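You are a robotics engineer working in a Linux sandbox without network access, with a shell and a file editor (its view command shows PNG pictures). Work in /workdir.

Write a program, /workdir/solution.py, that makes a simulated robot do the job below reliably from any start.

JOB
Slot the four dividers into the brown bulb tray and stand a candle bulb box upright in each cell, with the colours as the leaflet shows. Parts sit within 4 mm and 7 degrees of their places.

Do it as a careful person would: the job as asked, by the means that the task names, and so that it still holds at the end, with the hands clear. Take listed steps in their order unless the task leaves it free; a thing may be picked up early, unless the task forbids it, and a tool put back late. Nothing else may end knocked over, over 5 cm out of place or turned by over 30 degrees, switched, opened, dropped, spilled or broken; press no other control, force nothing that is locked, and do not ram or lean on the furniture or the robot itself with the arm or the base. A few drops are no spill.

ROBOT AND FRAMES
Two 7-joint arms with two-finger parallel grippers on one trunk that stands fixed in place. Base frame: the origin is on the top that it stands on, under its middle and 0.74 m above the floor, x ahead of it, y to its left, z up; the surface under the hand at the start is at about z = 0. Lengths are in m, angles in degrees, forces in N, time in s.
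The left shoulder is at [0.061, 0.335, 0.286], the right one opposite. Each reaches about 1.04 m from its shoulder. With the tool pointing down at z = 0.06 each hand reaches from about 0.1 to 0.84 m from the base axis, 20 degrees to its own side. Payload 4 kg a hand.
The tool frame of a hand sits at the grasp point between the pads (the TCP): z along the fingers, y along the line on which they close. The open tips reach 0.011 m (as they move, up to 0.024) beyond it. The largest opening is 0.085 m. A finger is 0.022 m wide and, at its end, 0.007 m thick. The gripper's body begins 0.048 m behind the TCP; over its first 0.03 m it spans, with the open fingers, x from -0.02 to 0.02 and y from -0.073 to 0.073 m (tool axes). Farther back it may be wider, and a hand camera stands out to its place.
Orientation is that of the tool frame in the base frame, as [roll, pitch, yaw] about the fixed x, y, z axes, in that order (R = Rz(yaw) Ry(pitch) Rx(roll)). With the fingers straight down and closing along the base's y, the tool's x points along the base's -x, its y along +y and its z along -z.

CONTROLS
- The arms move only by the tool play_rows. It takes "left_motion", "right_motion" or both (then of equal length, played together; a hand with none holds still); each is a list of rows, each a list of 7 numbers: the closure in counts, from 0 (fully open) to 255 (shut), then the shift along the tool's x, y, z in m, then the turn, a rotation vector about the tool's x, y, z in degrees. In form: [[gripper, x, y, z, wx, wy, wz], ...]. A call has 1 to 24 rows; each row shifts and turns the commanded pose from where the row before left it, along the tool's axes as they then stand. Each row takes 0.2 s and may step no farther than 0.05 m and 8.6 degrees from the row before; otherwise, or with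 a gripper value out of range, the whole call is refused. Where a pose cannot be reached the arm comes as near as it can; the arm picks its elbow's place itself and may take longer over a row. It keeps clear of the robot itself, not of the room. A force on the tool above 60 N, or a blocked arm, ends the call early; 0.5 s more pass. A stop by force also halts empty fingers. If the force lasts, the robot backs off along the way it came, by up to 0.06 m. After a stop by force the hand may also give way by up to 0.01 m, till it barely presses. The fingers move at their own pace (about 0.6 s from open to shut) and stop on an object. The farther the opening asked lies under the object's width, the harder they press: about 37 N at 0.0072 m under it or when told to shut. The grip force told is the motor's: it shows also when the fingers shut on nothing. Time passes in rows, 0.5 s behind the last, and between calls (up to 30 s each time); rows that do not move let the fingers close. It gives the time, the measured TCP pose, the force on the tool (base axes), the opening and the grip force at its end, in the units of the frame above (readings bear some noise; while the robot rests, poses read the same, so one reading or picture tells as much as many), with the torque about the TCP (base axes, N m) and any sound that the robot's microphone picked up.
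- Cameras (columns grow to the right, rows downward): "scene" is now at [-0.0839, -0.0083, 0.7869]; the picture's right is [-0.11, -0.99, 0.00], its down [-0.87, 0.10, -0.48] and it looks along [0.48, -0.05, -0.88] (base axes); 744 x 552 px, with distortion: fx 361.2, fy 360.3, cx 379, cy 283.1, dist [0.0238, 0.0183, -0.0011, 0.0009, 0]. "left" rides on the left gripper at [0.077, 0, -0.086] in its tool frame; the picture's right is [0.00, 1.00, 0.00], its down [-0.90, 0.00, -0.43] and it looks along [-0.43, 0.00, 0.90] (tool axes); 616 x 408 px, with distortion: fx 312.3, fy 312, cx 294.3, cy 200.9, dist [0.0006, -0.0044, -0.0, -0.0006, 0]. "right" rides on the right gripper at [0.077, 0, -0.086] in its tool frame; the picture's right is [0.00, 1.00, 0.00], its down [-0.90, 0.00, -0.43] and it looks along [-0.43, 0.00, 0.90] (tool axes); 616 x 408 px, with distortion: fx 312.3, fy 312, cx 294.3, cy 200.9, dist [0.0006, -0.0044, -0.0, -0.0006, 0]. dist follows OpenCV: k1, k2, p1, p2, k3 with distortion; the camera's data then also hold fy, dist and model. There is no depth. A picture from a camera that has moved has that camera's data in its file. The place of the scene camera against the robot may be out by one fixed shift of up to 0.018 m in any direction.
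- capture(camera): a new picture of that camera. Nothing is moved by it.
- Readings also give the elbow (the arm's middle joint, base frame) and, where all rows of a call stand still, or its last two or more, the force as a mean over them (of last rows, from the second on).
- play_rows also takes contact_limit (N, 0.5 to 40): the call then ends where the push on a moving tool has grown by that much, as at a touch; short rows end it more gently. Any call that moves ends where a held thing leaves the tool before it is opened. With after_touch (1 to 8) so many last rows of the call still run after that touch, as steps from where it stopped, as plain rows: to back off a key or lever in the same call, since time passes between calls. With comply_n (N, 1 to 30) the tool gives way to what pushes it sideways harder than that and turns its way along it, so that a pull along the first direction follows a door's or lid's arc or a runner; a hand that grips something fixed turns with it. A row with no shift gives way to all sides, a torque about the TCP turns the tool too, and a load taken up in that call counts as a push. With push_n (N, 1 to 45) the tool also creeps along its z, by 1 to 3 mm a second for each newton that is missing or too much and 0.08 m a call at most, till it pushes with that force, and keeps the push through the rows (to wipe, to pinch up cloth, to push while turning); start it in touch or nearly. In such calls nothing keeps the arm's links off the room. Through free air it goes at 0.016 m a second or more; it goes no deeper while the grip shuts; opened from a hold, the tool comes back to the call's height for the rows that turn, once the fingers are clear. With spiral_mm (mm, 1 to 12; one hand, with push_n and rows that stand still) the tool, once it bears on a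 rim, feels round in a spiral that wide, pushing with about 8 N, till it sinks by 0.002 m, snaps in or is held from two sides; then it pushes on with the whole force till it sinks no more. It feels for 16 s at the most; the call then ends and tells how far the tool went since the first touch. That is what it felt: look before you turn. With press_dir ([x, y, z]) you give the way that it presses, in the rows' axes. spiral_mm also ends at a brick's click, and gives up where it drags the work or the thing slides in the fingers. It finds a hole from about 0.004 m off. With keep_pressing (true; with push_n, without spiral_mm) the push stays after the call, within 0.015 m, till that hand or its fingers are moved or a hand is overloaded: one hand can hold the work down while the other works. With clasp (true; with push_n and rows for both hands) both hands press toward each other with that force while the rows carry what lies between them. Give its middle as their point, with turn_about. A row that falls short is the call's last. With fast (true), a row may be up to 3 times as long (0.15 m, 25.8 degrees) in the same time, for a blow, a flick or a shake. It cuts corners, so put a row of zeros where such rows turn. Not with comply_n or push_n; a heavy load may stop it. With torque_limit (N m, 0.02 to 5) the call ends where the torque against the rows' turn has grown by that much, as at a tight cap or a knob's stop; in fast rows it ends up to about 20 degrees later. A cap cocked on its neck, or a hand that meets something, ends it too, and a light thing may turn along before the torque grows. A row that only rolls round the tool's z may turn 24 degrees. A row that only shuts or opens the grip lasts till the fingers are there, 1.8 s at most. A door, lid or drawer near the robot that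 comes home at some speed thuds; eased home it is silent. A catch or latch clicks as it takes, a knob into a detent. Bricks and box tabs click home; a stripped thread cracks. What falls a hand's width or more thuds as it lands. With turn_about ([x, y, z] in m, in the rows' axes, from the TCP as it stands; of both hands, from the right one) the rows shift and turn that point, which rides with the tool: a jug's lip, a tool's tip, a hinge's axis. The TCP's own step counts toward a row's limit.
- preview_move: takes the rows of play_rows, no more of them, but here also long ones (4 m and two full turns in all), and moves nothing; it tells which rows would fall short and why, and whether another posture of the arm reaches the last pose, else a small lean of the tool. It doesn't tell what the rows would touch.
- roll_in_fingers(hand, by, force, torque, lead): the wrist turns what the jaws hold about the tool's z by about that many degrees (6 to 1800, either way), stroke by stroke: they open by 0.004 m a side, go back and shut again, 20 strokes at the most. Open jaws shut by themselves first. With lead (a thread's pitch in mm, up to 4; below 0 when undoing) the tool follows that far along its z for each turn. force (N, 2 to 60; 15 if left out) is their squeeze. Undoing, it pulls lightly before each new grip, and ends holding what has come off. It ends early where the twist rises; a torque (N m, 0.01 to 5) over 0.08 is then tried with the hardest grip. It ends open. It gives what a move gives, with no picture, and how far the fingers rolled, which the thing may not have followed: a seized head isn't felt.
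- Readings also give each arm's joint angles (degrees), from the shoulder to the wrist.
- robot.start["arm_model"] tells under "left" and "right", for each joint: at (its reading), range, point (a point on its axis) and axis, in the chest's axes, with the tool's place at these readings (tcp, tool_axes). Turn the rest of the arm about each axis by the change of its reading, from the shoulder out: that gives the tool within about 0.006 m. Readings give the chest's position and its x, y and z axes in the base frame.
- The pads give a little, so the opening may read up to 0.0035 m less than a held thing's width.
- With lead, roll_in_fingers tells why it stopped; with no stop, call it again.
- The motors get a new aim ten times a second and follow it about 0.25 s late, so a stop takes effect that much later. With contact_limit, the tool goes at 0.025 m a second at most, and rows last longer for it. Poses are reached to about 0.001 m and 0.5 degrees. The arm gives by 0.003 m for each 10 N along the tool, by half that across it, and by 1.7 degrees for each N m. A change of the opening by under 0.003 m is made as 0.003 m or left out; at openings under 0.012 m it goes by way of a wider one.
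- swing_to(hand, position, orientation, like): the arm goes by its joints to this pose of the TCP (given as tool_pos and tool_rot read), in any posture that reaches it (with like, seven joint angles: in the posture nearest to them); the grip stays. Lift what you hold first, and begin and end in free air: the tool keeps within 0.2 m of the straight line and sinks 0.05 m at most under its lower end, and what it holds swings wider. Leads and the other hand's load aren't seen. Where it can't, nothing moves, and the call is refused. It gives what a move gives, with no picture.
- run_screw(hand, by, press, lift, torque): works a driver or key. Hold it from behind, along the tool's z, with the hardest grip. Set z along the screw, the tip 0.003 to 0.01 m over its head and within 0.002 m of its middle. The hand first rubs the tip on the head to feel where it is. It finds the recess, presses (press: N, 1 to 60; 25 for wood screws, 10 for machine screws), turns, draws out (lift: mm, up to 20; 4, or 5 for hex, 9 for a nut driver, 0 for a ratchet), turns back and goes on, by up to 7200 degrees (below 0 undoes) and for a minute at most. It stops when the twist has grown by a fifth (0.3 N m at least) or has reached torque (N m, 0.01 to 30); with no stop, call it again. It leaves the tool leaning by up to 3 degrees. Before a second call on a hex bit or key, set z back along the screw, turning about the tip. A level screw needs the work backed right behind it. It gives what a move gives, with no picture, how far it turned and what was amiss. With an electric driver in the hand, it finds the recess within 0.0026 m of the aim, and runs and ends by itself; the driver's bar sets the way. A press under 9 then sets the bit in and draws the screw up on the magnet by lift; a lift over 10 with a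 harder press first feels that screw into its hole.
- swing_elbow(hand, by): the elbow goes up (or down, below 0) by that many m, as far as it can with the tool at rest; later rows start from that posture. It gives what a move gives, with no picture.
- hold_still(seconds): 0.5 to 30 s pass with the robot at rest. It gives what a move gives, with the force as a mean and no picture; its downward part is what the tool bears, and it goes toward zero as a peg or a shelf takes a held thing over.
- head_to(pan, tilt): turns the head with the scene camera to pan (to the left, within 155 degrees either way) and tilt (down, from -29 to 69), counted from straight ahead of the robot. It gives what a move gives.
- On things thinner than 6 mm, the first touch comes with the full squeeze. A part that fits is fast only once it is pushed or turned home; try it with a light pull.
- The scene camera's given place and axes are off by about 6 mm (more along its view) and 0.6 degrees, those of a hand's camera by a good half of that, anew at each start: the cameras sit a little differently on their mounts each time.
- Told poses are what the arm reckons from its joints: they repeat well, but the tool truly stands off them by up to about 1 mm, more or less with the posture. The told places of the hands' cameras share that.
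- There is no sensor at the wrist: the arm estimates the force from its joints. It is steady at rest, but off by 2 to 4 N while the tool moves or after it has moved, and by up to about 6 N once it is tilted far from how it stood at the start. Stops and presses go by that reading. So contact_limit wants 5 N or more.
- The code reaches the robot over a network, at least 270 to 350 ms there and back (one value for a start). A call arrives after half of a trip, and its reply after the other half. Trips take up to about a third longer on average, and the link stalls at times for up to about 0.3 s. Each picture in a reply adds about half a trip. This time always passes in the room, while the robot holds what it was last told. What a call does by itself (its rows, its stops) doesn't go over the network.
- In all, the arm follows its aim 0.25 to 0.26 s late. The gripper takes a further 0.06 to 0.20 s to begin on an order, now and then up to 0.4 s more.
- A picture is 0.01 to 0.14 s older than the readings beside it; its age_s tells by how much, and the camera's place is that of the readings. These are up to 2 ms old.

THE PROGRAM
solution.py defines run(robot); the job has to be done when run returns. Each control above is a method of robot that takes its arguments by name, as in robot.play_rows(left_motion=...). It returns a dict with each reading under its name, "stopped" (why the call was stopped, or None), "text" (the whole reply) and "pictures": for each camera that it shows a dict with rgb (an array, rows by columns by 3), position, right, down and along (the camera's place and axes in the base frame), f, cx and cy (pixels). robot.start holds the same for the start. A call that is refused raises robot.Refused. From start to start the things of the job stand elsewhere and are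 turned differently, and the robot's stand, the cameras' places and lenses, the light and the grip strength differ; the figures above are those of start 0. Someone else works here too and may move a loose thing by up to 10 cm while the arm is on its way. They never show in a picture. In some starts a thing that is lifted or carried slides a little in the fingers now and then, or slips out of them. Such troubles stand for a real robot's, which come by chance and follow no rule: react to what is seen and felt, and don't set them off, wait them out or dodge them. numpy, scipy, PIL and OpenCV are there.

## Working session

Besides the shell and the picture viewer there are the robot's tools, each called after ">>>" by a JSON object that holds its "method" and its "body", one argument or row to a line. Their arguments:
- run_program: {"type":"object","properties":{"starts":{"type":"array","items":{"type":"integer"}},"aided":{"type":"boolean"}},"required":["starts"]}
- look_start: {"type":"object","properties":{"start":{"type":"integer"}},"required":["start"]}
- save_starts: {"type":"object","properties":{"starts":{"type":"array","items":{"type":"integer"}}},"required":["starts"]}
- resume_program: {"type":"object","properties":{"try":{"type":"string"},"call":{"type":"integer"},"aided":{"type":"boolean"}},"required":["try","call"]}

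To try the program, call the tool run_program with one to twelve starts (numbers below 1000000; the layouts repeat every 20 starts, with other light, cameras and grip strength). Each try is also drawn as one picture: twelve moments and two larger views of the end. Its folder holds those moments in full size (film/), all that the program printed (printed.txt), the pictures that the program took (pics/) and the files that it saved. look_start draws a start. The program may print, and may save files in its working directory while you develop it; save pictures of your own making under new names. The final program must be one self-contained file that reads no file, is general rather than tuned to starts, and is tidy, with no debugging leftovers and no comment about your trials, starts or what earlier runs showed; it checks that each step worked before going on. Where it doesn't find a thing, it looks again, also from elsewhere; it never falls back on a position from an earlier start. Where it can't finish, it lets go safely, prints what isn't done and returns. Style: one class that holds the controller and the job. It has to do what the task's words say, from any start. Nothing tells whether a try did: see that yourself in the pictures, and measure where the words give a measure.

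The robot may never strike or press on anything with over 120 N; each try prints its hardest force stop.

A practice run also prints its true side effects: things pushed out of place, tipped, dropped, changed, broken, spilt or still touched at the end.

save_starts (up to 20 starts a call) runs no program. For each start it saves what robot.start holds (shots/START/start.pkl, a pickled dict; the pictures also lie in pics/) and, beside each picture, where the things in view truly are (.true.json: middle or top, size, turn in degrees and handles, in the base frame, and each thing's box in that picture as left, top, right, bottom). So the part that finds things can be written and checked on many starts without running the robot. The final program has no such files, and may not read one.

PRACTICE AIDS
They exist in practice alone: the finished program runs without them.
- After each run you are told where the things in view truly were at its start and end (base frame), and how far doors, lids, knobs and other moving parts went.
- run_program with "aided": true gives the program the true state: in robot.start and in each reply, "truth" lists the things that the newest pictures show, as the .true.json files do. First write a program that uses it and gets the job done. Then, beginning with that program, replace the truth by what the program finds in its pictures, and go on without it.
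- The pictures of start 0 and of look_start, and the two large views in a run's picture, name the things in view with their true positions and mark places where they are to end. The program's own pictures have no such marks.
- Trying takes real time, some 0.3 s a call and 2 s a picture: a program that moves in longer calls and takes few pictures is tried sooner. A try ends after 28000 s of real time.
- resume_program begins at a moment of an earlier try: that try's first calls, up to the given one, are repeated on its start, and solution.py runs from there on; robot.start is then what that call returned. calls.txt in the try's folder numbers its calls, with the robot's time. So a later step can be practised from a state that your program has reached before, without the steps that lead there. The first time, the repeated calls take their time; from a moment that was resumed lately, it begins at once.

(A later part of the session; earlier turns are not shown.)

```bash
cd /workdir; cat src/10_init.py src/20_arm.py src/30_move.py src/40_see.py
```

```text
class BulbTrayJob:
    """The controller of both arms and the job that they do."""

    def __init__(self, robot):
        self.robot = robot
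        self.readings = robot.start
        self.arms = {hand: self.read_arm_model(hand) for hand in HANDS}
        self.aim = {hand: self.tool(hand) for hand in HANDS}
        self.opening = {hand: FULL_OPENING for hand in HANDS}
        self.closure = {hand: 0 for hand in HANDS}
        self.squeeze = {hand: 0.0035 for hand in HANDS}
        self.load = {hand: None for hand in HANDS}
        self.mounts = {"scene": np.eye(4), "left": CAMERA_MOUNT, "right": CAMERA_MOUNT}
        self.casts = {camera: [] for camera in self.mounts}
        self.wall = self.arms["right"].shoulder[1] - 0.15
        self.tray = self.rack = self.leaflet = None
        self.pattern = {}
        self.boxes, self.dividers, self.seated = [], [], {}
        self.unseen = np.ones(BENCH.shape[:2])
    # ------------------------------------------------------------------ arm model

    def read_arm_model(self, hand):
        start = self.robot.start
        model = start["arm_model"][hand]
        chest = pose(start["chest position"], np.array(start["chest axes"]).T)
        points, axes = apply(chest, model["point"]), unit(np.array(model["axis"]) @ chest[:3, :3].T)
        tool_axes = Rotation.from_matrix(np.array(model["tool_axes"]).T).as_matrix()
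        tool = chest @ pose(model["tcp"], tool_axes)
        links = [UP, points[3] - points[1], points[5] - points[3], tool[:3, 2]]
        signs = np.ones(7)
        signs[::2] = [np.sign(axis @ link) for axis, link in zip(axes[::2], links)]
        return Record(at=np.radians(model["at"]), limits=np.radians(model["range"]), points=points,
                      axes=axes, tool=tool, signs=signs,
                      shoulder=np.r_[points[0, :2], points[1, 2]])

    def forward(self, hand, joints):
        """Tool poses, joint points and joint axes for rows of joint angles."""
        arm = self.arms[hand]
        turn, shift = np.tile(np.eye(3), (len(joints), 1, 1)), np.zeros((len(joints), 3))
        points, axes = [], []
        for i, (point, axis) in enumerate(zip(arm.points, arm.axes)):
            points.append(turn @ point + shift)
            axes.append(turn @ axis)
            turn = turn @ spin(axis, joints[:, i] - arm.at[i])
            shift = points[-1] - turn @ point
        tools = np.tile(np.eye(4), (len(joints), 1, 1))
        tools[:, :3, :3], tools[:, :3, 3] = turn, shift
        return tools @ arm.tool, np.stack(points, 1), np.stack(axes, 1)

    def track(self, hand, joints, goals, steps=4):
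        """The least change of each posture that brings the tool to its goal, and whether it does."""
        goals = np.broadcast_to(goals, (len(joints), 4, 4))
        for _ in range(steps):
            tools, points, axes = self.forward(hand, joints)
            turn = goals[:, :3, :3] @ tools[:, :3, :3].swapaxes(1, 2)
            error = np.c_[goals[:, :3, 3] - tools[:, :3, 3], Rotation.from_matrix(turn).as_rotvec()]
            jacobian = np.concatenate([np.cross(axes, tools[:, None, :3, 3] - points), axes], 2)
            normal = jacobian.swapaxes(1, 2) @ jacobian + 1e-5 * np.eye(6)
            change = (jacobian @ np.linalg.solve(normal, error[..., None]))[..., 0]
            joints = joints + np.clip(change, -0.3, 0.3)
        return joints, np.abs(error).max(1) < 0.002

    def postures(self, hand, goal):
        """Elbow-up postures for a tool pose, and how far the elbow is swung aside in each."""
        arm = self.arms[hand]
        swivel = np.radians([0, 10, -10, 20, -20, 35, -35, 50, -50])
        span = goal[:3, 3] - WRIST_TO_TCP * goal[:3, 2] - arm.shoulder
        reach = np.linalg.norm(span)
        if not 0.2 < reach < UPPER_ARM + FOREARM - 0.01:
            return np.zeros((0, 7)), np.zeros(0)
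        along = (reach ** 2 + UPPER_ARM ** 2 - FOREARM ** 2) / (2 * reach)
        aside = spin(unit(span), swivel) @ unit(UP - span * span[2] / reach ** 2)
        elbow = along * unit(span) + np.sqrt(UPPER_ARM ** 2 - along ** 2) * aside
        upper, hinge = unit(elbow), unit(np.cross(elbow, span))
        shoulder = np.stack([np.cross(hinge, upper), hinge, upper], 2)
        bend = np.arccos(np.sum(upper * unit(span - elbow), 1))
        wrist = (shoulder @ spin((0, 1, 0), bend)).swapaxes(1, 2) @ goal[:3, :3]
        first, last = roll_pitch_roll(shoulder), roll_pitch_roll(wrist)
        twisted = np.abs(first[:, 2]) > np.pi / 2
        first[twisted] = first[twisted] * [1, -1, 1] + [np.pi, 0, np.pi]
        angles = np.c_[first, bend, last + [0, 0, np.pi]]
        joints, reached = self.track(hand, wrapped(angles * arm.signs), goal, steps=6)
        return wrapped(joints[reached]), swivel[reached]

    def joint_room(self, hand, joints):
        """The least angle that is left to any joint's limit."""
        low, high = self.arms[hand].limits.T
        room = np.minimum(joints - low, high - joints)
        return (room - np.radians([5, 5, 5, 2, 5, 3, 10])).min(-1)

    # ------------------------------------------------------------------ clearance

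    def hand_spheres(self, opening, load=None):
        """Spheres (x, y, z, radius) in the tool frame that cover the hand and what it holds."""
        tip, pad = tip_reach(opening), opening / 2
        side = [(x, pad + 0.007, tip - z, 0.008) for x in (-0.005, 0.005) for z in (0.007, 0.019, 0.031)]
        side += [(0, pad + 0.014, tip - 0.052, 0.018), (0, 0.04 + pad / 2.3, -0.048, 0.02),
                 (0, 0.05, -0.072, 0.02), (0.058, 0.022, -0.15, 0.03)]
        spheres = side + [(x, -y, z, r) for x, y, z, r in side]
        spheres += [(0, 0, -0.072, 0.028), (-0.04, 0, -0.1, 0.027), (0.082, 0, -0.096, 0.022),
                    (0.05, 0, -0.11, 0.015)]
        spheres += [(0, 0, -z, 0.042) for z in np.arange(0.12, 0.27, 0.035)]
        if load is not None:
            radius = max(load.size.min() / 2, 0.008) * 1.2
            grid = [np.linspace(-1, 1, int(s / 0.03) + 1) * (s / 2 - 0.008) * (s > 0.04) for s in load.size]
            spheres += [(*p, radius) for p in apply(load.in_hand, list(itertools.product(*grid)))]
        return np.array(spheres)

    def body_spheres(self, hand, joints, opening, load=None):
        """Centres and radii of the spheres of the hand, forearm and upper arm, in that order."""
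        tools, points, _ = self.forward(hand, joints)
        spheres = self.hand_spheres(opening, load)
        centres = [spheres[:, :3] @ tools[:, :3, :3].swapaxes(1, 2) + tools[:, None, :3, 3]]
        radii = [spheres[:, 3]]
        for near, far, count, radius in ((5, 3, 8, 0.058), (3, 1, 10, 0.062)):
            share = np.linspace(0, 1, count)[:, None]
            centres.append(points[:, None, near] * (1 - share) + points[:, None, far] * share)
            radii.append(np.full(count, radius))
        return np.concatenate(centres, 1), np.concatenate(radii), len(spheres)

    def obstacles(self, ignore=()):
        """Blocks (pose, size) that stand for the room, the mast and the things on the bench."""
        blocks = [(pose((0.3, 0, -0.5)), (3, 4, 1)),
                  (pose((0, self.wall - 0.5, 0)), (4, 1.04, 4)),
                  (pose((0, 0, 0.05)), (0.15, 0.065, 0.1)), (pose((0, 0, 0.03)), (0.1, 0.1, 0.06)),
                  (pose((-0.04, 0, 0.42), (0, -0.13, 0)), (0.08, 0.06, 0.7)),
                  (pose((-0.09, 0, 0.8)), (0.2, 0.2, 0.15))]
        if self.leaflet is not None:
            blocks.append((self.leaflet @ SHEET_POSE @ pose((0.035, 0, 0.15)), (0.08, SHEET[0] + 0.02, 0.31)))
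            blocks.append((self.leaflet @ pose((0.16, 0, 0.13)), (0.08, SHEET[0] + 0.02, 0.28)))
        if self.tray is not None and "tray" not in ignore:
            blocks.append((self.tray @ pose((0, 0, TRAY[2] / 2)), TRAY))
            blocks.append((self.tray @ pose((0, 0, 0.012)), (*BOARD[:2], 0.024)))
        if self.rack is not None and "rack" not in ignore:
            blocks.append((self.rack @ pose((0, 0, RACK[2] / 2)), RACK))
        return blocks + blocks_of([*self.boxes, *self.dividers, *self.seated.values()], ignore)

    def clearance(self, hand, joints, opening, load=None, ignore=()):
        """The least gap between the arm and anything else, for each row of joint angles."""
        centres, radii, in_hand = self.body_spheres(hand, joints, opening, load)
        gaps = np.full(len(joints), np.inf)
        for frame, size in self.obstacles(ignore):
            beyond = np.abs(apply(inverse(frame), centres)) - np.asarray(size) / 2
            distance = np.linalg.norm(np.maximum(beyond, 0), axis=2) + np.minimum(beyond.max(2), 0)
            gaps = np.minimum(gaps, (distance - radii).min(1))
        for arm in self.arms.values():
            offset = centres[:, :in_hand] - arm.shoulder
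            offset[..., 2] = np.maximum(offset[..., 2], 0)
            girth = np.where(centres[:, :in_hand, 2] > 0.17, 0.075, 0.052)
            gaps = np.minimum(gaps, (np.linalg.norm(offset, axis=2) - girth - radii[:in_hand]).min(1))
        own_upper_arm = centres[:, :in_hand, None] - centres[:, None, -10:]
        gaps = np.minimum(gaps, (np.linalg.norm(own_upper_arm, axis=3).min(2) - 0.06 - radii[:in_hand]).min(1))
        other = self.other(hand)
        others, sizes, _ = self.body_spheres(other, self.joints(other)[None], self.opening[other])
        between = np.linalg.norm(centres[:, :, None] - others[0], axis=3) - radii[:, None] - sizes
        return np.minimum(gaps, between.min((1, 2)) - (0 if self.load[other] else 0.02))

    def plan(self, hand, path, opening, load=None, ignore=(), least_gap=0.0):
        """The best posture at the first of these tool poses from which the arm can follow them all.

        Gives its joints, the least gap on the way and a cost, or None.
        """
        joints, swivel = self.postures(hand, path[-1])
        good = np.ones(len(joints), bool)
        gaps, room = np.full(len(joints), np.inf), np.full(len(joints), np.inf)
        for goal in self.waypoints(path[::-1], 0.025):
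            if not good.any():
                return None
            joints, reached = self.track(hand, joints, goal)
            room = np.minimum(room, self.joint_room(hand, joints))
            gaps = np.minimum(gaps, self.clearance(hand, joints, opening, load, ignore))
            good &= reached & (room > 0) & (gaps > least_gap)
        if not good.any():
            return None
        travel = np.abs(joints - self.joints(hand)).max(1)
        cost = (0.6 * np.abs(swivel) + 0.08 * travel + 100 * np.maximum(0.012 - gaps, 0)
                + 15 * np.maximum(0.04 - gaps, 0) + 3 * np.maximum(0.1 - room, 0))
        best = np.argmin(np.where(good, cost, np.inf))
        return Record(hand=hand, joints=joints[best], path=path, gap=gaps[best], cost=cost[best])

    @staticmethod
    def waypoints(path, step, turn_step=0.14):
        """Poses along straight lines through the path, no farther apart than the steps."""
        points = [path[0]]
        for a, b in zip(path, path[1:]):
            shift, turn = b[:3, 3] - a[:3, 3], turn_of(inverse(a) @ b)
            count = int(max(np.linalg.norm(shift) / step, np.linalg.norm(turn) / turn_step)) + 1
            points += [shifted(a @ pose(turn=turn * i / count), shift * i / count)
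                       for i in range(1, count + 1)]
        return points

    def route(self, hand, goal):
        """Postures through which the arm can swing to a goal posture, well above the boxes, or None."""
        ends = np.array([self.joints(hand), goal])
        opening, load = self.opening[hand], self.load[hand]

        def margins(way):
            centres, radii, _ = self.body_spheres(hand, way, opening, load)
            return np.c_[self.clearance(hand, way, opening, load), (centres[..., 2] - radii).min(1)]

        needed = np.minimum((0.02, BOX[2] + 0.015), margins(ends).min(0) - 0.003)
        tools = self.forward(hand, ends)[0]
        inward = (self.arms[hand].shoulder + [0.25, 0, 0] - tools[:, :3, 3]) * [1, 1, 0]
        stops = [np.radians([round_base, shoulder, 0, elbow, 0, 180 - shoulder - elbow, roll])
                 for round_base in range(-160, 161, 40) for shoulder, elbow in ((-20, 105), (-10, 130))
                 for roll in (-90, 90)]
        for rise, ways in itertools.product((0.06, 0.15), (UP + inward, -tools[:, :3, 2])):
            raised = [shifted(tool, rise * way) for tool, way in zip(tools, ways)]
            stops += list(self.track(hand, ends, raised, 8)[0])
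        stops = np.array(stops)
        stops = np.vstack([ends, stops[(self.joint_room(hand, stops) > 0) & (margins(stops) >= needed).all(1)]])
        travel = np.abs(stops[:, None] - stops).max(2)
        lengths, cleared = travel + 0.3, set()
        for _ in range(120):
            before, way = csgraph.dijkstra(lengths, indices=0, return_predecessors=True)[1], [1]
            if before[1] < 0:
                break
            while way[0] != 0:
                way.insert(0, before[way[0]])
            for a, b in sorted(set(zip(way, way[1:])) - cleared, key=min):
                if (margins(np.linspace(stops[a], stops[b], int(travel[a, b] / 0.06) + 2)) < needed).any():
                    lengths[a, b] = lengths[b, a] = 0
                    break
                cleared.add((a, b))
            else:
                return stops[way[1:]]
        return None

    def best_plan(self, plans):
        """The cheapest of the plans to whose start the arm can swing, or None."""
        for plan in sorted(filter(None, plans), key=lambda plan: plan.cost)[:6]:
            plan.route = self.route(plan.hand, plan.joints)
            if plan.route is not None:
                return plan
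        return None

    def way_is_clear(self, hand, path, ignore):
        """Whether the arm can follow the tool poses from the posture that it is in."""
        joints = self.joints(hand)[None]
        for goal in self.waypoints([self.aim[hand], *path], 0.025):
            joints, reached = self.track(hand, joints, goal)
            if not reached[0] or self.clearance(hand, joints, self.opening[hand], None, ignore)[0] < -0.002:
                return False
        return True
    # ------------------------------------------------------------------ moving

    @staticmethod
    def other(hand):
        return HANDS[1 - HANDS.index(hand)]

    def tool(self, hand):
        turn = Rotation.from_euler("xyz", self.readings[f"{hand}_tool_rot"], degrees=True)
        return pose(self.readings[f"{hand}_tool_pos"], turn.as_matrix())

    def joints(self, hand):
        return np.radians(self.readings[f"{hand}_joint angles"])

    def take_reply(self, hand, reply, aim):
        """Notes a move's readings; gives the reason for which it stopped early, or None."""
        self.readings = reply
        load = self.load[hand]
        if load and ("left the tool" in (reply["stopped"] or "") or reply[f"{hand}_grasp_force"] < 2
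                     or reply[f"{hand}_grip_width"] < CARD / 3):
            self.load[hand], self.aim[hand] = None, self.tool(hand)
            raise Trouble(f"the {load.kind} part slipped out of the fingers")
        astray = np.linalg.norm(self.tool(hand)[:3, 3] - aim[:3, 3]) > 0.004
        self.aim[hand] = self.tool(hand) if reply["stopped"] or astray else aim
        return reply["stopped"] or ("fell short" if astray else None)

    def move(self, hand, *path, step=0.025, **options):
        """Moves the tool along straight lines; gives the reason for an early stop, or None."""
        points = self.waypoints([self.aim[hand], *path], step)
        for first in range(0, len(points) - 1, 24):
            part = points[first:first + 25]
            changes = [inverse(a) @ b for a, b in zip(part, part[1:])]
            rows = [[self.closure[hand], *c[:3, 3].tolist(), *np.degrees(turn_of(c)).tolist()]
                    for c in changes]
            reply = self.robot.play_rows(**{f"{hand}_motion": rows}, **options)
            stop = self.take_reply(hand, reply, part[-1])
            if stop:
                return stop
        return None

    def grip(self, hand, opening):
        """Drives the fingers to an opening; gives the opening that they reach."""
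        closure = int(round(255 * (1 - opening / FULL_OPENING)))
        if closure != self.closure[hand]:
            self.closure[hand] = closure
            reply = self.robot.play_rows(**{f"{hand}_motion": [[closure, 0, 0, 0, 0, 0, 0]] * 2})
            self.take_reply(hand, reply, self.aim[hand])
        self.opening[hand] = self.readings[f"{hand}_grip_width"]
        return self.opening[hand]

    def move_fully(self, hand, *path, **options):
        stop = self.move(hand, *path, **options)
        if stop:
            raise Trouble(f"the {hand} hand did not get there ({stop})")

    def swing(self, plan):
        """Swings an arm to the start of a plan, in pieces short enough to keep to the checked way."""
        hand = plan.hand
        for stop in plan.route:
            start = self.joints(hand)
            pieces = int((np.abs(stop - start) / np.radians([50, 40, 50, 50, 60, 50, 150])).max()) + 1
            for joints in np.linspace(start, stop, pieces + 1)[1:]:
                tool = self.forward(hand, joints[None])[0][0]
                angles = Rotation.from_matrix(tool[:3, :3]).as_euler("xyz", degrees=True)
                try:
                    reply = self.robot.swing_to(hand=hand, position=tool[:3, 3].tolist(),
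                                                orientation=angles.tolist(),
                                                like=np.degrees(joints).tolist())
                except self.robot.Refused as refusal:
                    raise Trouble(f"the {hand} arm cannot swing: {refusal}") from None
                reason = self.take_reply(hand, reply, tool)
                if reason:
                    raise Trouble(f"the {hand} arm stopped: {reason}")

    def park(self, hand):
        """Takes the hand up and to its own side, out of the other's way."""
        shoulder = self.arms[hand].shoulder
        place = np.array([shoulder[0] + 0.27, shoulder[1] * (1.15 if hand == "left" else 1.0), 0.38])
        if np.linalg.norm(self.tool(hand)[:3, 3] - place) > 0.02:
            plan = self.best_plan(self.plan(hand, [tool_down(place, facing)], self.opening[hand], self.load[hand])
                                  for facing in np.radians([-90, -40, 40, 90, 180]))
            if plan is None:
                raise Trouble(f"the {hand} arm has no clear way to its waiting place")
            self.swing(plan)
    # ------------------------------------------------------------------ looking

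    def look(self, camera):
        """Takes a picture; gives it balanced, with its camera's pose and colour maps."""
        picture = self.robot.capture(camera=camera)["pictures"][camera]
        image, lens = undistorted(picture)
        cast, brightness = bench_grey(image)
        self.casts[camera].append(cast)
        image /= np.float32(np.median(self.casts[camera], 0) * brightness)
        if camera == "scene":
            axes = np.array([picture["right"], picture["down"], picture["along"]]).T
            carrier = pose(picture["position"], Rotation.from_matrix(axes).as_matrix())
        else:
            carrier = self.tool(camera)
        view = Record(camera=camera, image=image, lens=lens, carrier=carrier,
                      pose=carrier @ self.mounts[camera], colours=colour_maps(image))
        view.nearness = self.robot_nearness(view)
        view.nearness[undistorted(dict(picture, rgb=picture["rgb"] | 255))[0][..., 0] < 250] = 1e3
        return view

    def look_at(self, hand, target, distance, facings=ALL_ROUND, leans=(0, 20, 35)):
        """Swings the hand to where its camera has a free view of a point, and looks.

        The leans, in degrees, are tried in their order.
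        """
        self.park(self.other(hand))
        gaze = CAMERA_MOUNT[:3, 3] + distance * unit(np.array([-0.23, 0, 1]))
        columns = [standing((0.1, 0.1, 0.35), 0, *arm.shoulder[:2]) for arm in self.arms.values()]
        screens = columns + [block for block in self.obstacles() if block[0][2, 3] > BOX[2]]
        for lean in np.radians(leans):
            goals = [tool_down(target, facing, lean) @ pose(-gaze) for facing in facings]
            plan = self.best_plan(self.plan(hand, [goal], self.opening[hand], least_gap=0.02) for goal in goals
                                  if goal[2, 3] > BOX[2] + 0.04 and unblocked(goal @ CAMERA_MOUNT, target, screens))
            if plan:
                self.swing(plan)
                return self.look(hand)
        raise Trouble(f"the {hand} hand gets no view of {np.round(target, 2)}")

    def overview(self, pan=-10, tilt=66):
        """A picture from the head with both arms out of the way."""
        for hand in HANDS:
            self.park(hand)
        self.readings = self.robot.head_to(pan=pan, tilt=tilt)
        return self.look("scene")

    def robot_nearness(self, view):
        """For each pixel that an arm covers, one over its depth; zero elsewhere."""
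        nearness = np.zeros(view.image.shape[:2], np.float32)
        spheres = []
        for hand in HANDS:
            centres, radii, in_hand = self.body_spheres(hand, self.joints(hand)[None], self.opening[hand])
            column = self.arms[hand].shoulder * np.linspace([1, 1, 0.1], [1, 1, 1], 7)
            spheres += list(zip(centres[0], radii))[in_hand if hand == view.camera else 0:]
            spheres += [(centre, 0.05) for centre in column]
        spheres = [(apply(inverse(view.pose), centre)[2], centre, radius) for centre, radius in spheres]
        for depth, centre, radius in sorted(spheres, key=lambda sphere: -sphere[0]):
            if depth > 1.5 * radius:
                cv2.circle(nearness, np.int32(project(view, centre)), int(view.lens[0, 0] * radius / depth),
                           1 / depth, -1)
        if view.camera in HANDS:
            fingers = self.finger_blocks(view.camera, -1) + self.finger_blocks(view.camera, 1)
            nearness[silhouette(view, placed(view.carrier, fingers)) > 0] = 1 / 0.125
        return nearness

    def finger_blocks(self, hand, side):
        """Blocks in the tool frame that cover a finger as its camera sees it."""
        pad, tip = self.opening[hand] / 2, tip_reach(self.opening[hand])
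        return [(pose((0, side * (pad + 0.005), tip - 0.022)), (0.024, 0.01, 0.042)),
                (pose((0, side * (pad + 0.012), tip - 0.046)), (0.022, 0.02, 0.03)),
                (pose((0, side * (pad + 0.028), tip - 0.058)), (0.03, 0.045, 0.014))]

    def calibrate(self, camera, sightings, slack):
        """Corrects a camera's mount so that all its sightings agree.

        A sighting is a thing's pose and a fit of that thing; together the things may shift
        by about `slack`, and each picture may be slightly off by itself. Gives that shift.
        """
        nominal, play = (CAMERA_MOUNT, (0.0035, 0.005)) if camera in HANDS else (np.eye(4), (0.012, 0.01))
        parts = [(frame, part) for frame, found in sightings for part in found.parts]
        spread = np.r_[slack, slack, 5 * slack, np.repeat(play + (0.0006, 0.002) * len(parts), 3)]
        centre = sightings[0][0]

        def corrected(amounts):
            x, y, yaw, *errors = amounts * spread
            mount, *wobbles = (pose(*error) for error in np.reshape(errors, (-1, 2, 3)))
            return centre @ upright(x, y, 0, yaw) @ inverse(centre), nominal @ mount, wobbles

        def misfit(amounts):
            shift, mount, wobbles = corrected(amounts)
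            errors = [amounts]
            for (frame, part), wobble in zip(parts, wobbles):
                view = Record(pose=part.view.carrier @ wobble @ mount, lens=part.view.lens)
                offsets = project(view, apply(shift @ frame, part.points)) - part.pixels
                misses = np.sum(offsets * part.normals, 1) * np.sqrt(part.weights)
                errors.append(misses / (1 + misses ** 2) ** 0.25)
            return np.concatenate(errors)

        shift, self.mounts[camera], _ = corrected(optimize.least_squares(misfit, 0 * spread, ftol=1e-4).x)
        for _, part in parts:
            part.view.pose = part.view.carrier @ self.mounts[camera]
        return shift
```

```bash
cd /workdir; cat src/45_find.py src/50_handle.py
```

```text
    # ------------------------------------------------------------------ finding the things

    def screens(self, *but):
        """Blocks for the known things that can hide something from a camera."""
        return ([*placed(self.leaflet, LEAFLET_SHAPE.blocks), *placed(self.tray, [standing(TRAY)] * ("tray" not in but))]
                + blocks_of([*self.boxes, *self.dividers, *self.seated.values()], but))

    def find_fixtures(self):
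        """Finds the leaflet and the tray from the head; gives the view and their fits in it."""
        for pan, tilt in ((-10, 66), (10, 58), (-25, 58), (0, 69)):
            view = self.overview(pan, tilt)
            leaflet = find_leaflet(view)
            if leaflet is None:
                continue
            for score, frame in find_brown(view, TRAY_SHAPE, placed(leaflet, LEAFLET_SHAPE.blocks))[:1]:
                board = fit([view], BOARD_SHAPE, upright(*frame[:3, 3], wrapped(heading(frame), np.pi)),
                            (0.005, 0.005, 0, 0, 0, 0.06))
                if score > 0.6 and board.support > 0.3:
                    self.leaflet, self.tray = leaflet, board.pose
                    self.wall = self.tray[1, 3] - WALL_BESIDE_TRAY
                    return view, board, fit([view], LEAFLET_SHAPE, leaflet, (0.003, 0.003, 0.003, 0, 0, 0.02))
        raise Trouble("the tray and its leaflet are not in sight")

    def calibrate_hand(self, hand):
        """Looks at the tray from all sides to learn where it and the hand's camera really are."""
        views = []
        for distance, facing, leans in ((0.32, 0, (0, 15)), (0.21, 0, (0, 15)), (0.21, -90, (0, 15, -10)),
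                                        (0.21, 180, (0, -12)), (0.21, 90, (0, 15, -10)), (0.24, 90, (28, -20)),
                                        (0.24, -90, (28, -20))):
            with contextlib.suppress(Trouble):
                views.append(self.look_at(hand, apply(self.tray, 0.04 * UP), distance,
                                          np.radians([facing - 15, facing, facing + 15]), leans))
        for scale in (1.0, 0.25):
            freedom, fits = scale * np.array([0.004, 0.004, 0.005, 0.01, 0.01, 0.012]), []
            for view in views:
                matched = match_silhouette(view, view.colours["brown"], TRAY_SHAPE.blocks, [self.tray], 0.04)[1]
                fits.append(max((fit([view], MOUNTED_TRAY_SHAPE, start, freedom, self.screens("tray"))
                                 for start in (self.tray, matched)), key=lambda found: found.support))
            sightings = [(self.tray, found) for found in fits if found.support > 0.5]
            if len(sightings) < 3:
                raise Trouble(f"the {hand} camera does not see the tray well enough")
            shift = self.calibrate(hand, sightings, 0.02)
            self.tray, self.leaflet = shift @ self.tray, shift @ self.leaflet
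        return views

    def read_leaflet(self, overview):
        """Reads the colour of each cell from the leaflet's picture of the tray from above."""
        spots = PANEL[:, None] + apply(SHEET_POSE, CORNERS[:4] * 0.014) - SHEET_POSE[:3, 3]

        def votes(view):
            sheet = fit([view], LEAFLET_SHAPE, self.leaflet, (0.005, 0.005, 0, 0, 0, 0.02))
            points = apply(sheet.pose, spots)
            seen = in_sight(view, points, blocks_of(self.boxes)) & (sheet.support > 0.4)
            shares = [sample(view.colours[colour], project(view, points)) * seen for colour in COLOURS]
            return np.mean(shares, 2).T

        tally = votes(overview)
        for side in (0, 0.5, -0.5):
            with contextlib.suppress(Trouble):
                facings = heading(self.leaflet) + side + np.array([-0.15, 0, 0.15])
                tally += votes(self.look_at("right", apply(self.leaflet, PANEL.mean(0)), 0.27, facings, (20, 8)))
            second, first = np.sort(tally, 1)[:, -2:].T
            if (first - second > 0.8).all():
                break
        if (first - second < 0.4).any():
            raise Trouble("the colours on the leaflet cannot be made out")
        self.pattern = {cell: COLOURS[best] for cell, best in zip(CELLS, tally.argmax(1))}

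    def open_bench(self, points, margin=0.0):
        """Which points are where a loose thing can stand, at least the margin away from the fixtures."""
        free = points[..., 1] > self.wall + BOX[0] / 2 + margin
        for frame, size in ((self.tray, BOARD), (self.leaflet @ pose((0.2, 0, 0)), (0.4, SHEET[0]))):
            free &= (np.abs(apply(inverse(frame), points)[..., :2]) - np.divide(size[:2], 2)).max(-1) > margin
        for foot in (np.zeros(3), *(arm.shoulder for arm in self.arms.values())):
            free &= np.linalg.norm((points - foot)[..., :2], axis=-1) > 0.055 + margin
        return free & (points[..., 1] < BENCH[..., 1].max())

    def note_boxes(self, view):
        """Brings the list of loose boxes, and the map of what no picture has shown, up to date."""
        for box in list(self.boxes):
            seen, filled = colour_cover(view, box.kind, box.pose, self.screens(box))
            box.age += 1
            if seen > 0.6 and filled < 0.25:
                self.forget(box)
        fixed = self.screens(*self.boxes)
        for found in find_boxes(view, fixed, blocks_of(self.seated.values())):
            same = [box for box in self.boxes if apart(box.pose, found.pose) < 0.036]
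            if not same and self.open_bench(found.pose[:3, 3]):
                self.boxes.append(found)
            elif same:
                moved = apart(same[0].pose, found.pose) > 0.008 and found.doubt < 1.5
                if moved or found.doubt < min(same[0].doubt * 1.1 ** same[0].age, max(same[0].doubt, 3)):
                    vars(same[0]).update(vars(found))
        shown = in_sight(view, BENCH[:, :, None] + CORNERS * BOX + [0, 0, 0.06], self.screens()).all(2)
        near = np.linalg.norm(BENCH - view.pose[:3, 3], axis=2) < 0.55
        self.unseen[shown] *= np.where(near, 0.1, 0.3)[shown]

    def forget(self, thing):
        self.boxes = [box for box in self.boxes if box is not thing]
        self.dividers = [divider for divider in self.dividers if divider is not thing]

    def missing_boxes(self):
        """The colours of the boxes that the empty cells need and that no picture has shown clearly."""
        wanted = Counter(colour for cell, colour in self.pattern.items() if cell not in self.seated)
        return wanted - Counter(box.kind for box in self.boxes if box.doubt < 6)

    def search_bench(self):
        """Looks at the least known parts of the bench, one after another, until no box is missing."""
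        for _ in range(14):
            if not self.missing_boxes():
                return
            from_tray = np.linalg.norm(BENCH - apply(self.tray, (-0.05, -0.15, 0)), axis=2)
            interest = self.unseen * self.open_bench(BENCH) * np.exp(-(from_tray / 0.4) ** 2)
            best = np.unravel_index(np.argmax(interest * ndimage.gaussian_filter(interest, 2.5)), interest.shape)
            self.unseen[np.linalg.norm(BENCH - BENCH[best], axis=2) < 0.035] *= 0.5
            with contextlib.suppress(Trouble):
                self.note_boxes(self.look_at("right", BENCH[best] + 0.05 * UP, 0.33))

    def find_rack(self, hand):
        """Finds the rack from the head, checks it from close by, and finds the dividers in it."""
        self.rack, self.dividers = None, []
        for pan in (-10, 15):
            view = self.overview(pan)
            hidden = self.screens() + placed(self.tray, [standing(BOARD + 0.02)])
            candidates = [(score - 0.7 * apart(frame, self.tray), frame)
                          for score, frame in find_brown(view, RACK_SHAPE, hidden) if score > 0.35]
            for _, frame in sorted(candidates, key=lambda candidate: -candidate[0])[:3]:
                facings = heading(frame) + np.array([0, np.pi])
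                view = self.look_at(hand, apply(frame, 0.03 * UP), 0.27, facings, (0, 15, -12))
                turned = [frame @ upright(0, 0, 0, yaw) for yaw in np.linspace(-0.2, 0.2, 7)]
                start = match_silhouette(view, view.colours["brown"], RACK_SHAPE.blocks, turned, 0.04)[1]
                found = fit([view], RACK_SHAPE, start, (0.004, 0.004, 0, 0, 0, 0.05), self.screens())
                if found.support > 0.45:
                    self.rack = found.pose
                    return self.find_dividers(hand, view)
        raise Trouble("the divider rack is not in sight")

    def find_dividers(self, hand, from_above):
        """Finds what stands in each slot of the rack, from above and from the side."""
        facings = heading(self.rack) + np.radians([90, -90, 65, -65, 115, -115])
        views = [from_above, self.look_at(hand, apply(self.rack, 0.04 * UP), 0.25, facings, (20, 10, 0))]
        for view in views:
            self.find_fallen(hand, view)
        self.rack = fit(views, RACK_SHAPE, self.rack, (0.002, 0.002, 0, 0, 0, 0.02), self.screens()).pose
        hidden, kinds = self.screens() + placed(self.rack, RACK_SHAPE.blocks), self.missing_dividers()
        for slot in RACK_SLOTS:
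            best = (1.0, None)
            for kind in kinds:
                shape = DIVIDER_SHAPES[kind]
                starts = [self.rack_pose(slot, along, tilt) for along in np.linspace(-0.032, 0.032, 5)
                          for tilt in (0, -0.1, 0.1)]
                starts += [shifted(self.rack_pose(slot + beside), (RACK[2] - RACK_FLOOR) * UP)
                           for beside in (-0.004, 0.004)]
                found = max((fit(views, shape, start, (0.004, 0.0012, 0, 0.015, 0, 0.012), hidden)
                             for start in starts), key=lambda found: found.support)
                top = fit(views, shape.top, found.pose, (0, 0.0005, 0, 0, 0, 0.005), hidden)
                if (top.support - 0.45) * top.count > best[0]:
                    best = ((top.support - 0.45) * top.count, Record(kind=kind, pose=found.pose, size=shape.size))
            self.dividers += filter(None, best[1:])

    def rack_pose(self, slot, along=0.0, tilt=0.0):
        return self.rack @ pose((along, slot, RACK_FLOOR), (tilt, 0, 0)) @ pose(DIVIDER_HEIGHT / 2 * UP)

    def missing_dividers(self):
        """The kinds of the dividers that are neither in the tray nor known to be anywhere else."""
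        wanted = Counter(kind for slot, (kind, _) in SLOTS.items() if slot not in self.seated)
        return wanted - Counter(divider.kind for divider in self.dividers)

    def find_fallen(self, hand, view):
        """Looks closely at the pale patches that a view shows, in case one is a fallen divider."""
        kind = "short" if "long divider" in self.seated else "long"
        hidden = blocks_of([*self.boxes, *self.dividers]) + placed(self.leaflet, LEAFLET_SHAPE.blocks)
        evidence = view.colours["card"] * (1 - silhouette(view, hidden)) * (view.nearness == 0)
        places = [place for place in likely_places(view, evidence, [0.025], 0.015, 0.45)
                  if self.open_bench(place) or min(apart(pose(place), self.rack), apart(pose(place), self.tray)) < 0.16]
        for place in places[:2]:
            if any(map(is_tilted, self.dividers)):
                return
            with contextlib.suppress(Trouble):
                views = [self.look_at(hand, place + 0.025 * UP, 0.25, facings, (0, 15, -12, 30))
                         for facings in (ALL_ROUND[:3], ALL_ROUND[4:7])]
                found = fit_fallen(views, kind, place, self.screens())
                if found.score > 0.33:
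                    self.dividers.append(found)

    # ------------------------------------------------------------------ picking up and setting down

    def plan_grasp(self, hand, choices, opening, fits_on=lambda grasp: True):
        """The best way to take a thing, or None. A choice is (extra cost, thing, grasp in its frame)."""
        if not self.load[self.other(hand)]:
            self.park(self.other(hand))
        self.grip(hand, opening)
        best = None
        for extra, group in itertools.groupby(sorted(choices, key=lambda c: c[0]), lambda c: c[0]):
            if best and extra > best.cost:
                break
            plans = [best]
            for _, thing, grasp in group:
                goal = thing.pose @ grasp
                load = Record(in_hand=inverse(grasp), size=thing.size)
                away = -goal[:3, 2] if is_tilted(thing) else UP
                plan = self.plan(hand, [shifted(goal, 0.1 * away), goal], opening, ignore=[thing])
                if thing.kind in COLOURS and (plan is None or plan.gap < 0.01):
                    hover = shifted(goal, 0.04 * UP - 0.09 * goal[:3, 2])
                    if self.plan(hand, [hover, shifted(goal, 0.03 * UP)], opening, load, [thing]):
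                        plan = self.plan(hand, [hover, goal], opening, ignore=[thing]) or plan
                if plan and fits_on(grasp):
                    plan.cost, plan.thing, plan.grasp = plan.cost + extra, thing, grasp
                    plans.append(plan)
            best = self.best_plan(plans)
        return best

    def pick_up(self, plan, locate, close):
        """Takes a thing, looking at it twice on the way down in case it has been moved."""
        hand, thing, views = plan.hand, plan.thing, []
        opening, retreat = self.opening[hand], plan.path[0][:3, 3] - plan.path[1][:3, 3]
        self.swing(plan)
        try:
            for share in (0.45, 0.0):
                views.append(self.look(hand))
                locate(thing, views)
                goal = thing.pose @ plan.grasp
                if not self.way_is_clear(hand, [shifted(goal, share * retreat), goal], [thing]):
                    raise Trouble("something is in the hand's way")
                self.move_fully(hand, shifted(goal, share * retreat), step=0.015, contact_limit=8)
            close(hand, thing)
        except Trouble:
            self.grip(hand, opening)
            self.move(hand, plan.path[0])
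            raise
        thing.in_hand = inverse(self.tool(hand)) @ thing.pose
        thing.in_hand[1, 3] = 0
        self.forget(thing)
        self.load[hand] = thing
        self.move_fully(hand, shifted(self.aim[hand], 0.03 * UP), shifted(goal, retreat + 0.025 * UP))

    def plan_drop_off(self, hand, in_hand, targets, opening, ignore, short=0.0):
        """Plans for lowering a held thing to each of the targets, or to some way short of them."""
        plans = []
        for target in targets:
            goal = target @ inverse(in_hand)
            plan = self.plan(hand, [shifted(goal, 0.115 * UP), shifted(goal, short * UP)], opening, ignore=ignore)
            if plan:
                plan.target = target
                plans.append(plan)
        return plans

    def carry_over(self, hand, targets, ignore, short=0.0):
        """Swings the load to above the target that suits the arm best; gives that target."""
        load = self.load[hand]
        self.park(self.other(hand))
        plan = self.best_plan(self.plan_drop_off(hand, load.in_hand, targets, self.opening[hand], ignore, short))
        if plan is None:
            raise Trouble(f"the {hand} hand has no clear way for what it holds")
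        self.swing(plan)
        return plan.target

    def lower(self, hand, target, short=-0.003):
        """Lowers the load until it touches; gives how far above the target it then is."""
        goal = target @ inverse(self.load[hand].in_hand)
        self.move(hand, shifted(goal, short * UP), step=0.01, contact_limit=7)
        return self.tool(hand)[2, 3] - goal[2, 3]

    def let_go(self, hand, target, opening):
        """Opens the fingers and lifts them clear; gives the thing, now standing at the target."""
        thing, self.load[hand] = self.load[hand], None
        thing.pose = target
        self.grip(hand, opening)
        self.move_fully(hand, shifted(self.aim[hand], 0.07 * UP))
        return thing

    def handy_spots(self, hand):
        """Free spots that this hand reaches and the right hand can work on from straight above."""
        spots = BENCH[self.open_bench(BENCH, 0.06) & (self.unseen < 0.35)]

        def distance(point):
            return np.linalg.norm(spots[:, :2] - point[:2], axis=1)

        room = np.min([distance(self.rack[:3, 3]) - 0.07, *(distance(box.pose[:3, 3]) for box in self.boxes)], 0)
        score = (np.minimum(room, 0.12) - 0.05 * distance(self.tray[:3, 3])
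                 - 0.3 * np.abs(distance(self.arms["right"].shoulder) - 0.33)
                 - 0.3 * np.maximum(distance(self.arms[hand].shoulder) - 0.55, 0))
        return spots[np.argsort(-score)[:12:3]]

    def set_aside(self, hand):
        """Stands the held box, or lays the pinched divider, on a free spot."""
        load = self.load[hand]
        is_box = load.kind in COLOURS
        rest, short = (pose(BOX[2] / 2 * UP), 0.0) if is_box else (pose(CARD / 2 * UP, (np.pi / 2, 0, 0)), 0.025)
        targets = [upright(*spot, yaw) @ rest for spot in self.handy_spots(hand) for yaw in ALL_ROUND]
        target = self.carry_over(hand, targets, [], short)
        if is_box:
            self.measure_hold(self.look(hand), load)
        self.move_fully(hand, shifted(target @ inverse(load.in_hand), (short + 0.03) * UP), contact_limit=10)
        if self.lower(hand, target) > short + 0.012:
            raise Trouble(f"something is in the way of the {load.kind} part")
        self.let_go(hand, target, min(self.opening[hand] + 0.018, FULL_OPENING))
        (self.boxes if is_box else self.dividers).append(load)

    def refit_tray(self, view, held):
        """Corrects the tray's pose by a view from the very posture in which the hand will work."""
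        found = fit([view], MOUNTED_TRAY_SHAPE, self.tray, (0.001, 0.001, 0, 0, 0, 0.005),
                    [*self.screens("tray"), (view.carrier @ held.in_hand, held.size + 0.004)])
        change = found.pose @ inverse(self.tray)
        if found.support < 0.5 or found.count < 12 or apart(found.pose, self.tray) > 0.003:
            return np.eye(4)
        self.tray = found.pose
        return change

    # ------------------------------------------------------------------ checking what is in the tray

    def tray_views(self, hands):
        """Two slanting views of the tray's top from opposite sides, by whichever hand gets there."""
        middle, views = apply(self.tray, TRAY[2] * UP), []
        for side in (-45, 135):
            for spread, hand in itertools.product((15, 60), hands):
                with contextlib.suppress(Trouble):
                    facings = np.radians(side + spread * np.linspace(-1, 1, 5))
                    views.append(self.look_at(hand, middle, 0.2, facings, (15, 5)))
                    break
        if not views:
            raise Trouble("neither hand gets a view of the tray")
        return views

    def reach_over_tray(self, hands, goals, opening):
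        """Swings a hand to above one of the goals; gives the hand and that goal."""
        for hand in hands:
            self.park(self.other(hand))
            self.grip(hand, opening)
            plan = self.best_plan(self.plan(hand, [shifted(goal, 0.07 * UP), goal], opening,
                                            ignore=["tray", *self.seated.values()]) for goal in goals)
            if plan:
                self.swing(plan)
                return hand, plan.path[1]
        raise Trouble("neither hand gets over the tray")

    def check_seated(self, hands, places, views=None):
        """Looks at parts in the tray, and pushes home those that stand proud."""
        for pushes_left in (2, 1, 0):
            views = views or self.tray_views(hands)
            rises = {place: (self.divider_rise if place in SLOTS else self.box_rise)(views, place) for place in places}
            amiss = [place for place in places if rises[place] is None or np.max(rises[place]) > 0.003]
            if not amiss:
                return
            for place in amiss if pushes_left else ():
                (self.straighten_divider if place in SLOTS else self.press_box)(hands, place, rises[place])
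            views = None
        lost = [self.seated.pop(place) for place in amiss if rises[place] is None]
        raise Trouble(f"a part in the tray {'is missing' if lost else 'stands proud'} ({amiss[0]})")
```

```bash
cd /workdir; cat src/55_dividers.py src/57_fallen.py
```

```text
    # ------------------------------------------------------------------ the dividers

    def slot_pose(self, slot):
        kind, place = SLOTS[slot]
        return self.tray @ upright(0, place * PITCH[1], TRAY_FLOOR + DIVIDER_HEIGHT / 2, np.pi / 2 * (kind == "long"))

    def locate_divider(self, divider, views):
        """Corrects a divider's pose sideways by the flutes on its top."""
        found = fit(views[-1:], DIVIDER_SHAPES[divider.kind].top, divider.pose, (0, 0.0015, 0, 0, 0, 0.015))
        if found.support < 0.4:
            raise Trouble(f"the {divider.kind} divider is no longer where it was")
        divider.pose = found.pose

    def locate_in_rack(self, divider, views):
        rack = fit(views[-1:], RACK_SHAPE, self.rack, (0.002, 0.002, 0, 0, 0, 0.02), self.screens())
        if rack.support < 0.3 or apart(rack.pose, self.rack) > 0.004:
            raise Trouble("the rack is no longer where it was")
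        self.locate_divider(divider, views)
        divider.pose = upright(*apply(divider.pose, (0, 0, 0.01)) - 0.01 * UP, heading(divider.pose))

    def grip_divider(self, hand, divider):
        if not CARD / 2 < self.grip(hand, 0) < 2 * CARD:
            raise Trouble(f"the fingers did not close on the {divider.kind} divider")

    @staticmethod
    def divider_grasp(facing, lean):
        """A grasp on the faces over the divider's middle, where it hangs straight even if it slides."""
        height = DIVIDER_HEIGHT / 2 - CARD_GRIP + 0.008 * np.cos(lean) + 0.011 * abs(np.sin(lean))
        return tool_down(height * UP, facing, lean) @ pose((0.008 - tip_reach(CARD)) * UP)

    def insert_divider(self, hand, target, short):
        """Lowers the held divider to some way short of a target; where it is held up, it tries beside."""
        for along, across in ((0, 0), (0, 1.2), (0, -1.2), (2.5, 0), (-2.5, 0), (5, 0), (-5, 0)):
            tried = target @ pose((along / 1000, across / 1000, 0))
            self.move_fully(hand, shifted(tried @ inverse(self.load[hand].in_hand), 0.075 * UP))
            if self.lower(hand, tried, short) < max(short + 0.003, 0.014):
                return self.let_go(hand, target, 0.014)
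            self.move_fully(hand, shifted(self.aim[hand], 0.02 * UP))
        raise Trouble(f"the {self.load[hand].kind} divider does not go in")

    def face_grasps(self, dividers):
        return [(abs(lean) / 10, divider, self.divider_grasp(facing, np.radians(lean)))
                for divider in dividers for facing in (0, np.pi) for lean in (0, 15, -15, 25, -25, 35, -35)]

    def take_divider(self, kind, fits_on):
        """Takes a divider by its faces, a fallen one before any that stands; gives the hand."""
        if not any(divider.kind == kind for divider in self.dividers):
            self.find_rack("left")
        if not any(divider.kind == kind for divider in self.dividers):
            self.find_fallen("left", self.overview())
        dividers = [divider for divider in self.dividers if divider.kind == kind]
        for divider in filter(is_tilted, dividers):
            hand = self.recover(divider)
            if hand:
                return hand
        choices = self.face_grasps([divider for divider in dividers if not is_tilted(divider)])
        for hand in HANDS:
            plan = self.plan_grasp(hand, choices, 0.02, lambda grasp: fits_on(hand, grasp))
            if plan:
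                self.pick_up(plan, self.locate_in_rack, self.grip_divider)
                return hand
        raise Trouble(f"no {kind} divider can be taken")

    def slot_divider(self, slot):
        """Takes a divider and slots it into the tray."""
        kind = SLOTS[slot][0]
        targets = [self.slot_pose(slot) @ upright(0, 0, 0, turn) for turn in (0, np.pi)]
        ignore = ["tray", *self.seated.values()]
        # The fingers stop just above the long divider; a short one drops the rest of the way.
        short = CARD_GRIP + 0.0015 if kind == "short" else -0.003
        hand = self.take_divider(
            kind, lambda hand, grasp: self.plan_drop_off(hand, inverse(grasp), targets, 0.014, ignore, short))
        target = self.carry_over(hand, targets, ignore, short)
        target = self.refit_tray(self.look(hand), self.load[hand]) @ target
        self.seated[slot] = self.insert_divider(hand, target, short)

    def return_divider(self, hand):
        """Puts the held divider into a free slot of the rack."""
        free = [self.rack_pose(slot) @ upright(0, 0, 0, turn) for slot in RACK_SLOTS for turn in (0, np.pi)
                if all(apart(self.rack_pose(slot), other.pose) > 0.035 for other in self.dividers)]
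        self.dividers.append(self.insert_divider(hand, self.carry_over(hand, free, ["rack"]), -0.003))

    def divider_rise(self, views, slot):
        """How far each end of a divider is above its place, or None if it is not there."""
        shape, place = DIVIDER_SHAPES[SLOTS[slot][0]], self.slot_pose(slot)
        starts = [place @ pose(rise * UP, (0, slope * rise / shape.size[0], 0))
                  for rise, slope in ((0, 0), (0.008, 0), (0.016, 0), (0.024, 0), (0.012, 2), (0.012, -2))]
        found = max((fit(views, shape.top, start, (0, 0.001, 0.003, 0, 0.03, 0.02)) for start in starts),
                    key=lambda found: found.support)
        if found.support < 0.4 or apart(found.pose, place) > 0.005:
            return None
        return found.pose[2, 3] - place[2, 3] + found.pose[2, 0] * shape.size[0] * np.array([-0.5, 0.5])

    def straighten_divider(self, hands, slot, rise):
        """Pinches a divider near its high end, which brings it into line, and pushes it down."""
        if rise is None:
            return
        length = self.seated[slot].size[0]
        along = (1.5 if SLOTS[slot][0] == "long" else 0.5) * PITCH[1] * np.sign(rise[1] - rise[0])
        height = np.interp(along, (-length / 2, length / 2), rise)
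        goals = [self.slot_pose(slot) @ pose((along, 0, height + 0.007)) @ self.divider_grasp(facing, lean)
                 for facing in (0, np.pi) for lean in (0, 0.2, -0.2)]
        hand, goal = self.reach_over_tray(hands, goals, 0.016)
        if not self.move(hand, goal, step=0.01, contact_limit=7):
            self.grip(hand, 0)
            self.move(hand, shifted(goal, -(height + 0.003) * UP), step=0.005, contact_limit=10)
            self.grip(hand, 0.016)
        self.move_fully(hand, shifted(goal, 0.07 * UP))

    # ------------------------------------------------------------------ a fallen divider

    def locate_fallen(self, divider, views):
        found = fit(views, DIVIDER_SHAPES[divider.kind], divider.pose, (0.0015, 0.0015, 0.0015, 0.03, 0.02, 0.02),
                    self.screens(divider))
        if found.support < 0.35:
            raise Trouble(f"the {divider.kind} divider is no longer where it was")
        divider.pose = found.pose

    def pinch(self, hand, divider):
        """Feels down to what a divider lies on and closes lightly; if that misses, it tries beside."""
        start, opening = self.aim[hand], self.opening[hand]
        width = np.abs(start[:3, 1] @ divider.pose[:3, :3]) @ divider.size
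        for aside in (0, 0.0015, -0.0015):
            if self.move(hand, start @ pose((0, aside, 0)), start @ pose((0, aside, 0.013)),
                         step=0.001, contact_limit=5):
                self.move(hand, self.aim[hand] @ pose((tip_reach(opening) - tip_reach(width) + 0.0005) * UP))
            if self.grip(hand, width - 0.004) > width - 0.003 and self.readings[f"{hand}_grasp_force"] > 5:
                return
            self.grip(hand, opening)
            self.move_fully(hand, start)
        raise Trouble("the fingers did not close on the fallen divider")

    @staticmethod
    def blocks_top(grasp):
        """Whether the hand or its camera keeps the other hand from a pinched divider's top edge."""
        return grasp[2, 2] < -0.2 or grasp[2, 0] > 0.5

    def plan_pinch(self, hand, divider):
        """A plan to take a short divider by its ends, or the long one across its width near one end."""
        onto_face, skew = pose(turn=[(0, 1, 0), (0, 0, -1), (-1, 0, 0)]), 0.0
        holds = [onto_face @ upright(0, 0, 0, turn) for turn in (0, np.pi)]
        if divider.kind == "long":
            if divider.pose[2, 3] < RACK[2]:
                # Only upright fingers get at an edge that lies on the bench.
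                skew = np.arctan2(divider.pose[2, 2], divider.pose[2, 1])
            holds = [pose((along, 0, 0), (skew, 0, 0)) @ hold @ upright(0, 0, 0, np.pi / 2)
                     for hold in holds for along in (-0.068, 0.068)]
        opening = min(np.abs(holds[0][:3, 1]) @ divider.size + 0.01, FULL_OPENING)
        back = tip_reach(opening) + 0.004 - abs(np.sin(skew)) * DIVIDER_HEIGHT / 2
        choices = []
        for hold, lean, sign in itertools.product(holds, (0, 0.15, 0.35, 0.55, 0.75), (1, -1)):
            grasp = hold @ pose(turn=(0, sign * lean, 0)) @ pose(-(back + 0.01 * lean) * UP)
            choices.append((4 * lean + 6 * self.blocks_top(grasp), divider, grasp))
        return self.plan_grasp(hand, choices, opening)

    def recover(self, divider):
        """Gets a fallen divider into a hand by its faces; gives that hand, or None."""
        for _ in range(2):
            plan = self.plan_pinch("left", divider) or self.plan_pinch("right", divider)
            if plan is None:
                break
            self.pick_up(plan, self.locate_fallen, self.pinch)
            self.dividers = []
            if not self.blocks_top(plan.grasp):
                return self.hand_over(plan.hand)
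            self.set_aside(plan.hand)
        return None

    def hand_over(self, giver):
        """Holds a pinched divider out to the other hand, which takes it by its faces; gives that hand."""
        taker, held = self.other(giver), self.load[giver]

        def take_over(hand, divider):
            self.grip_divider(hand, divider)
            self.load[giver] = None
            self.grip(giver, FULL_OPENING)
            self.move_fully(giver, self.aim[giver] @ pose(-0.07 * UP))

        tilt = np.arctan2(-held.in_hand[2, 1], -held.in_hand[2, 2]) / 2
        for place in MEETING_PLACES:
            goal = upright(*place, np.pi * (giver == "right")) @ pose(turn=(tilt, 0, 0))
            plan = self.best_plan([self.plan(giver, [goal @ inverse(held.in_hand)], self.opening[giver], held)])
            if plan:
                self.swing(plan)
                offered = Record(kind=held.kind, pose=self.tool(giver) @ held.in_hand, size=held.size)
                self.locate_fallen(offered, [self.look(giver)])
                plan = self.plan_grasp(taker, self.face_grasps([offered]), 0.02)
            if plan:
                self.pick_up(plan, self.locate_divider, take_over)
                return taker
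        raise Trouble("the hands find no place to meet")
```

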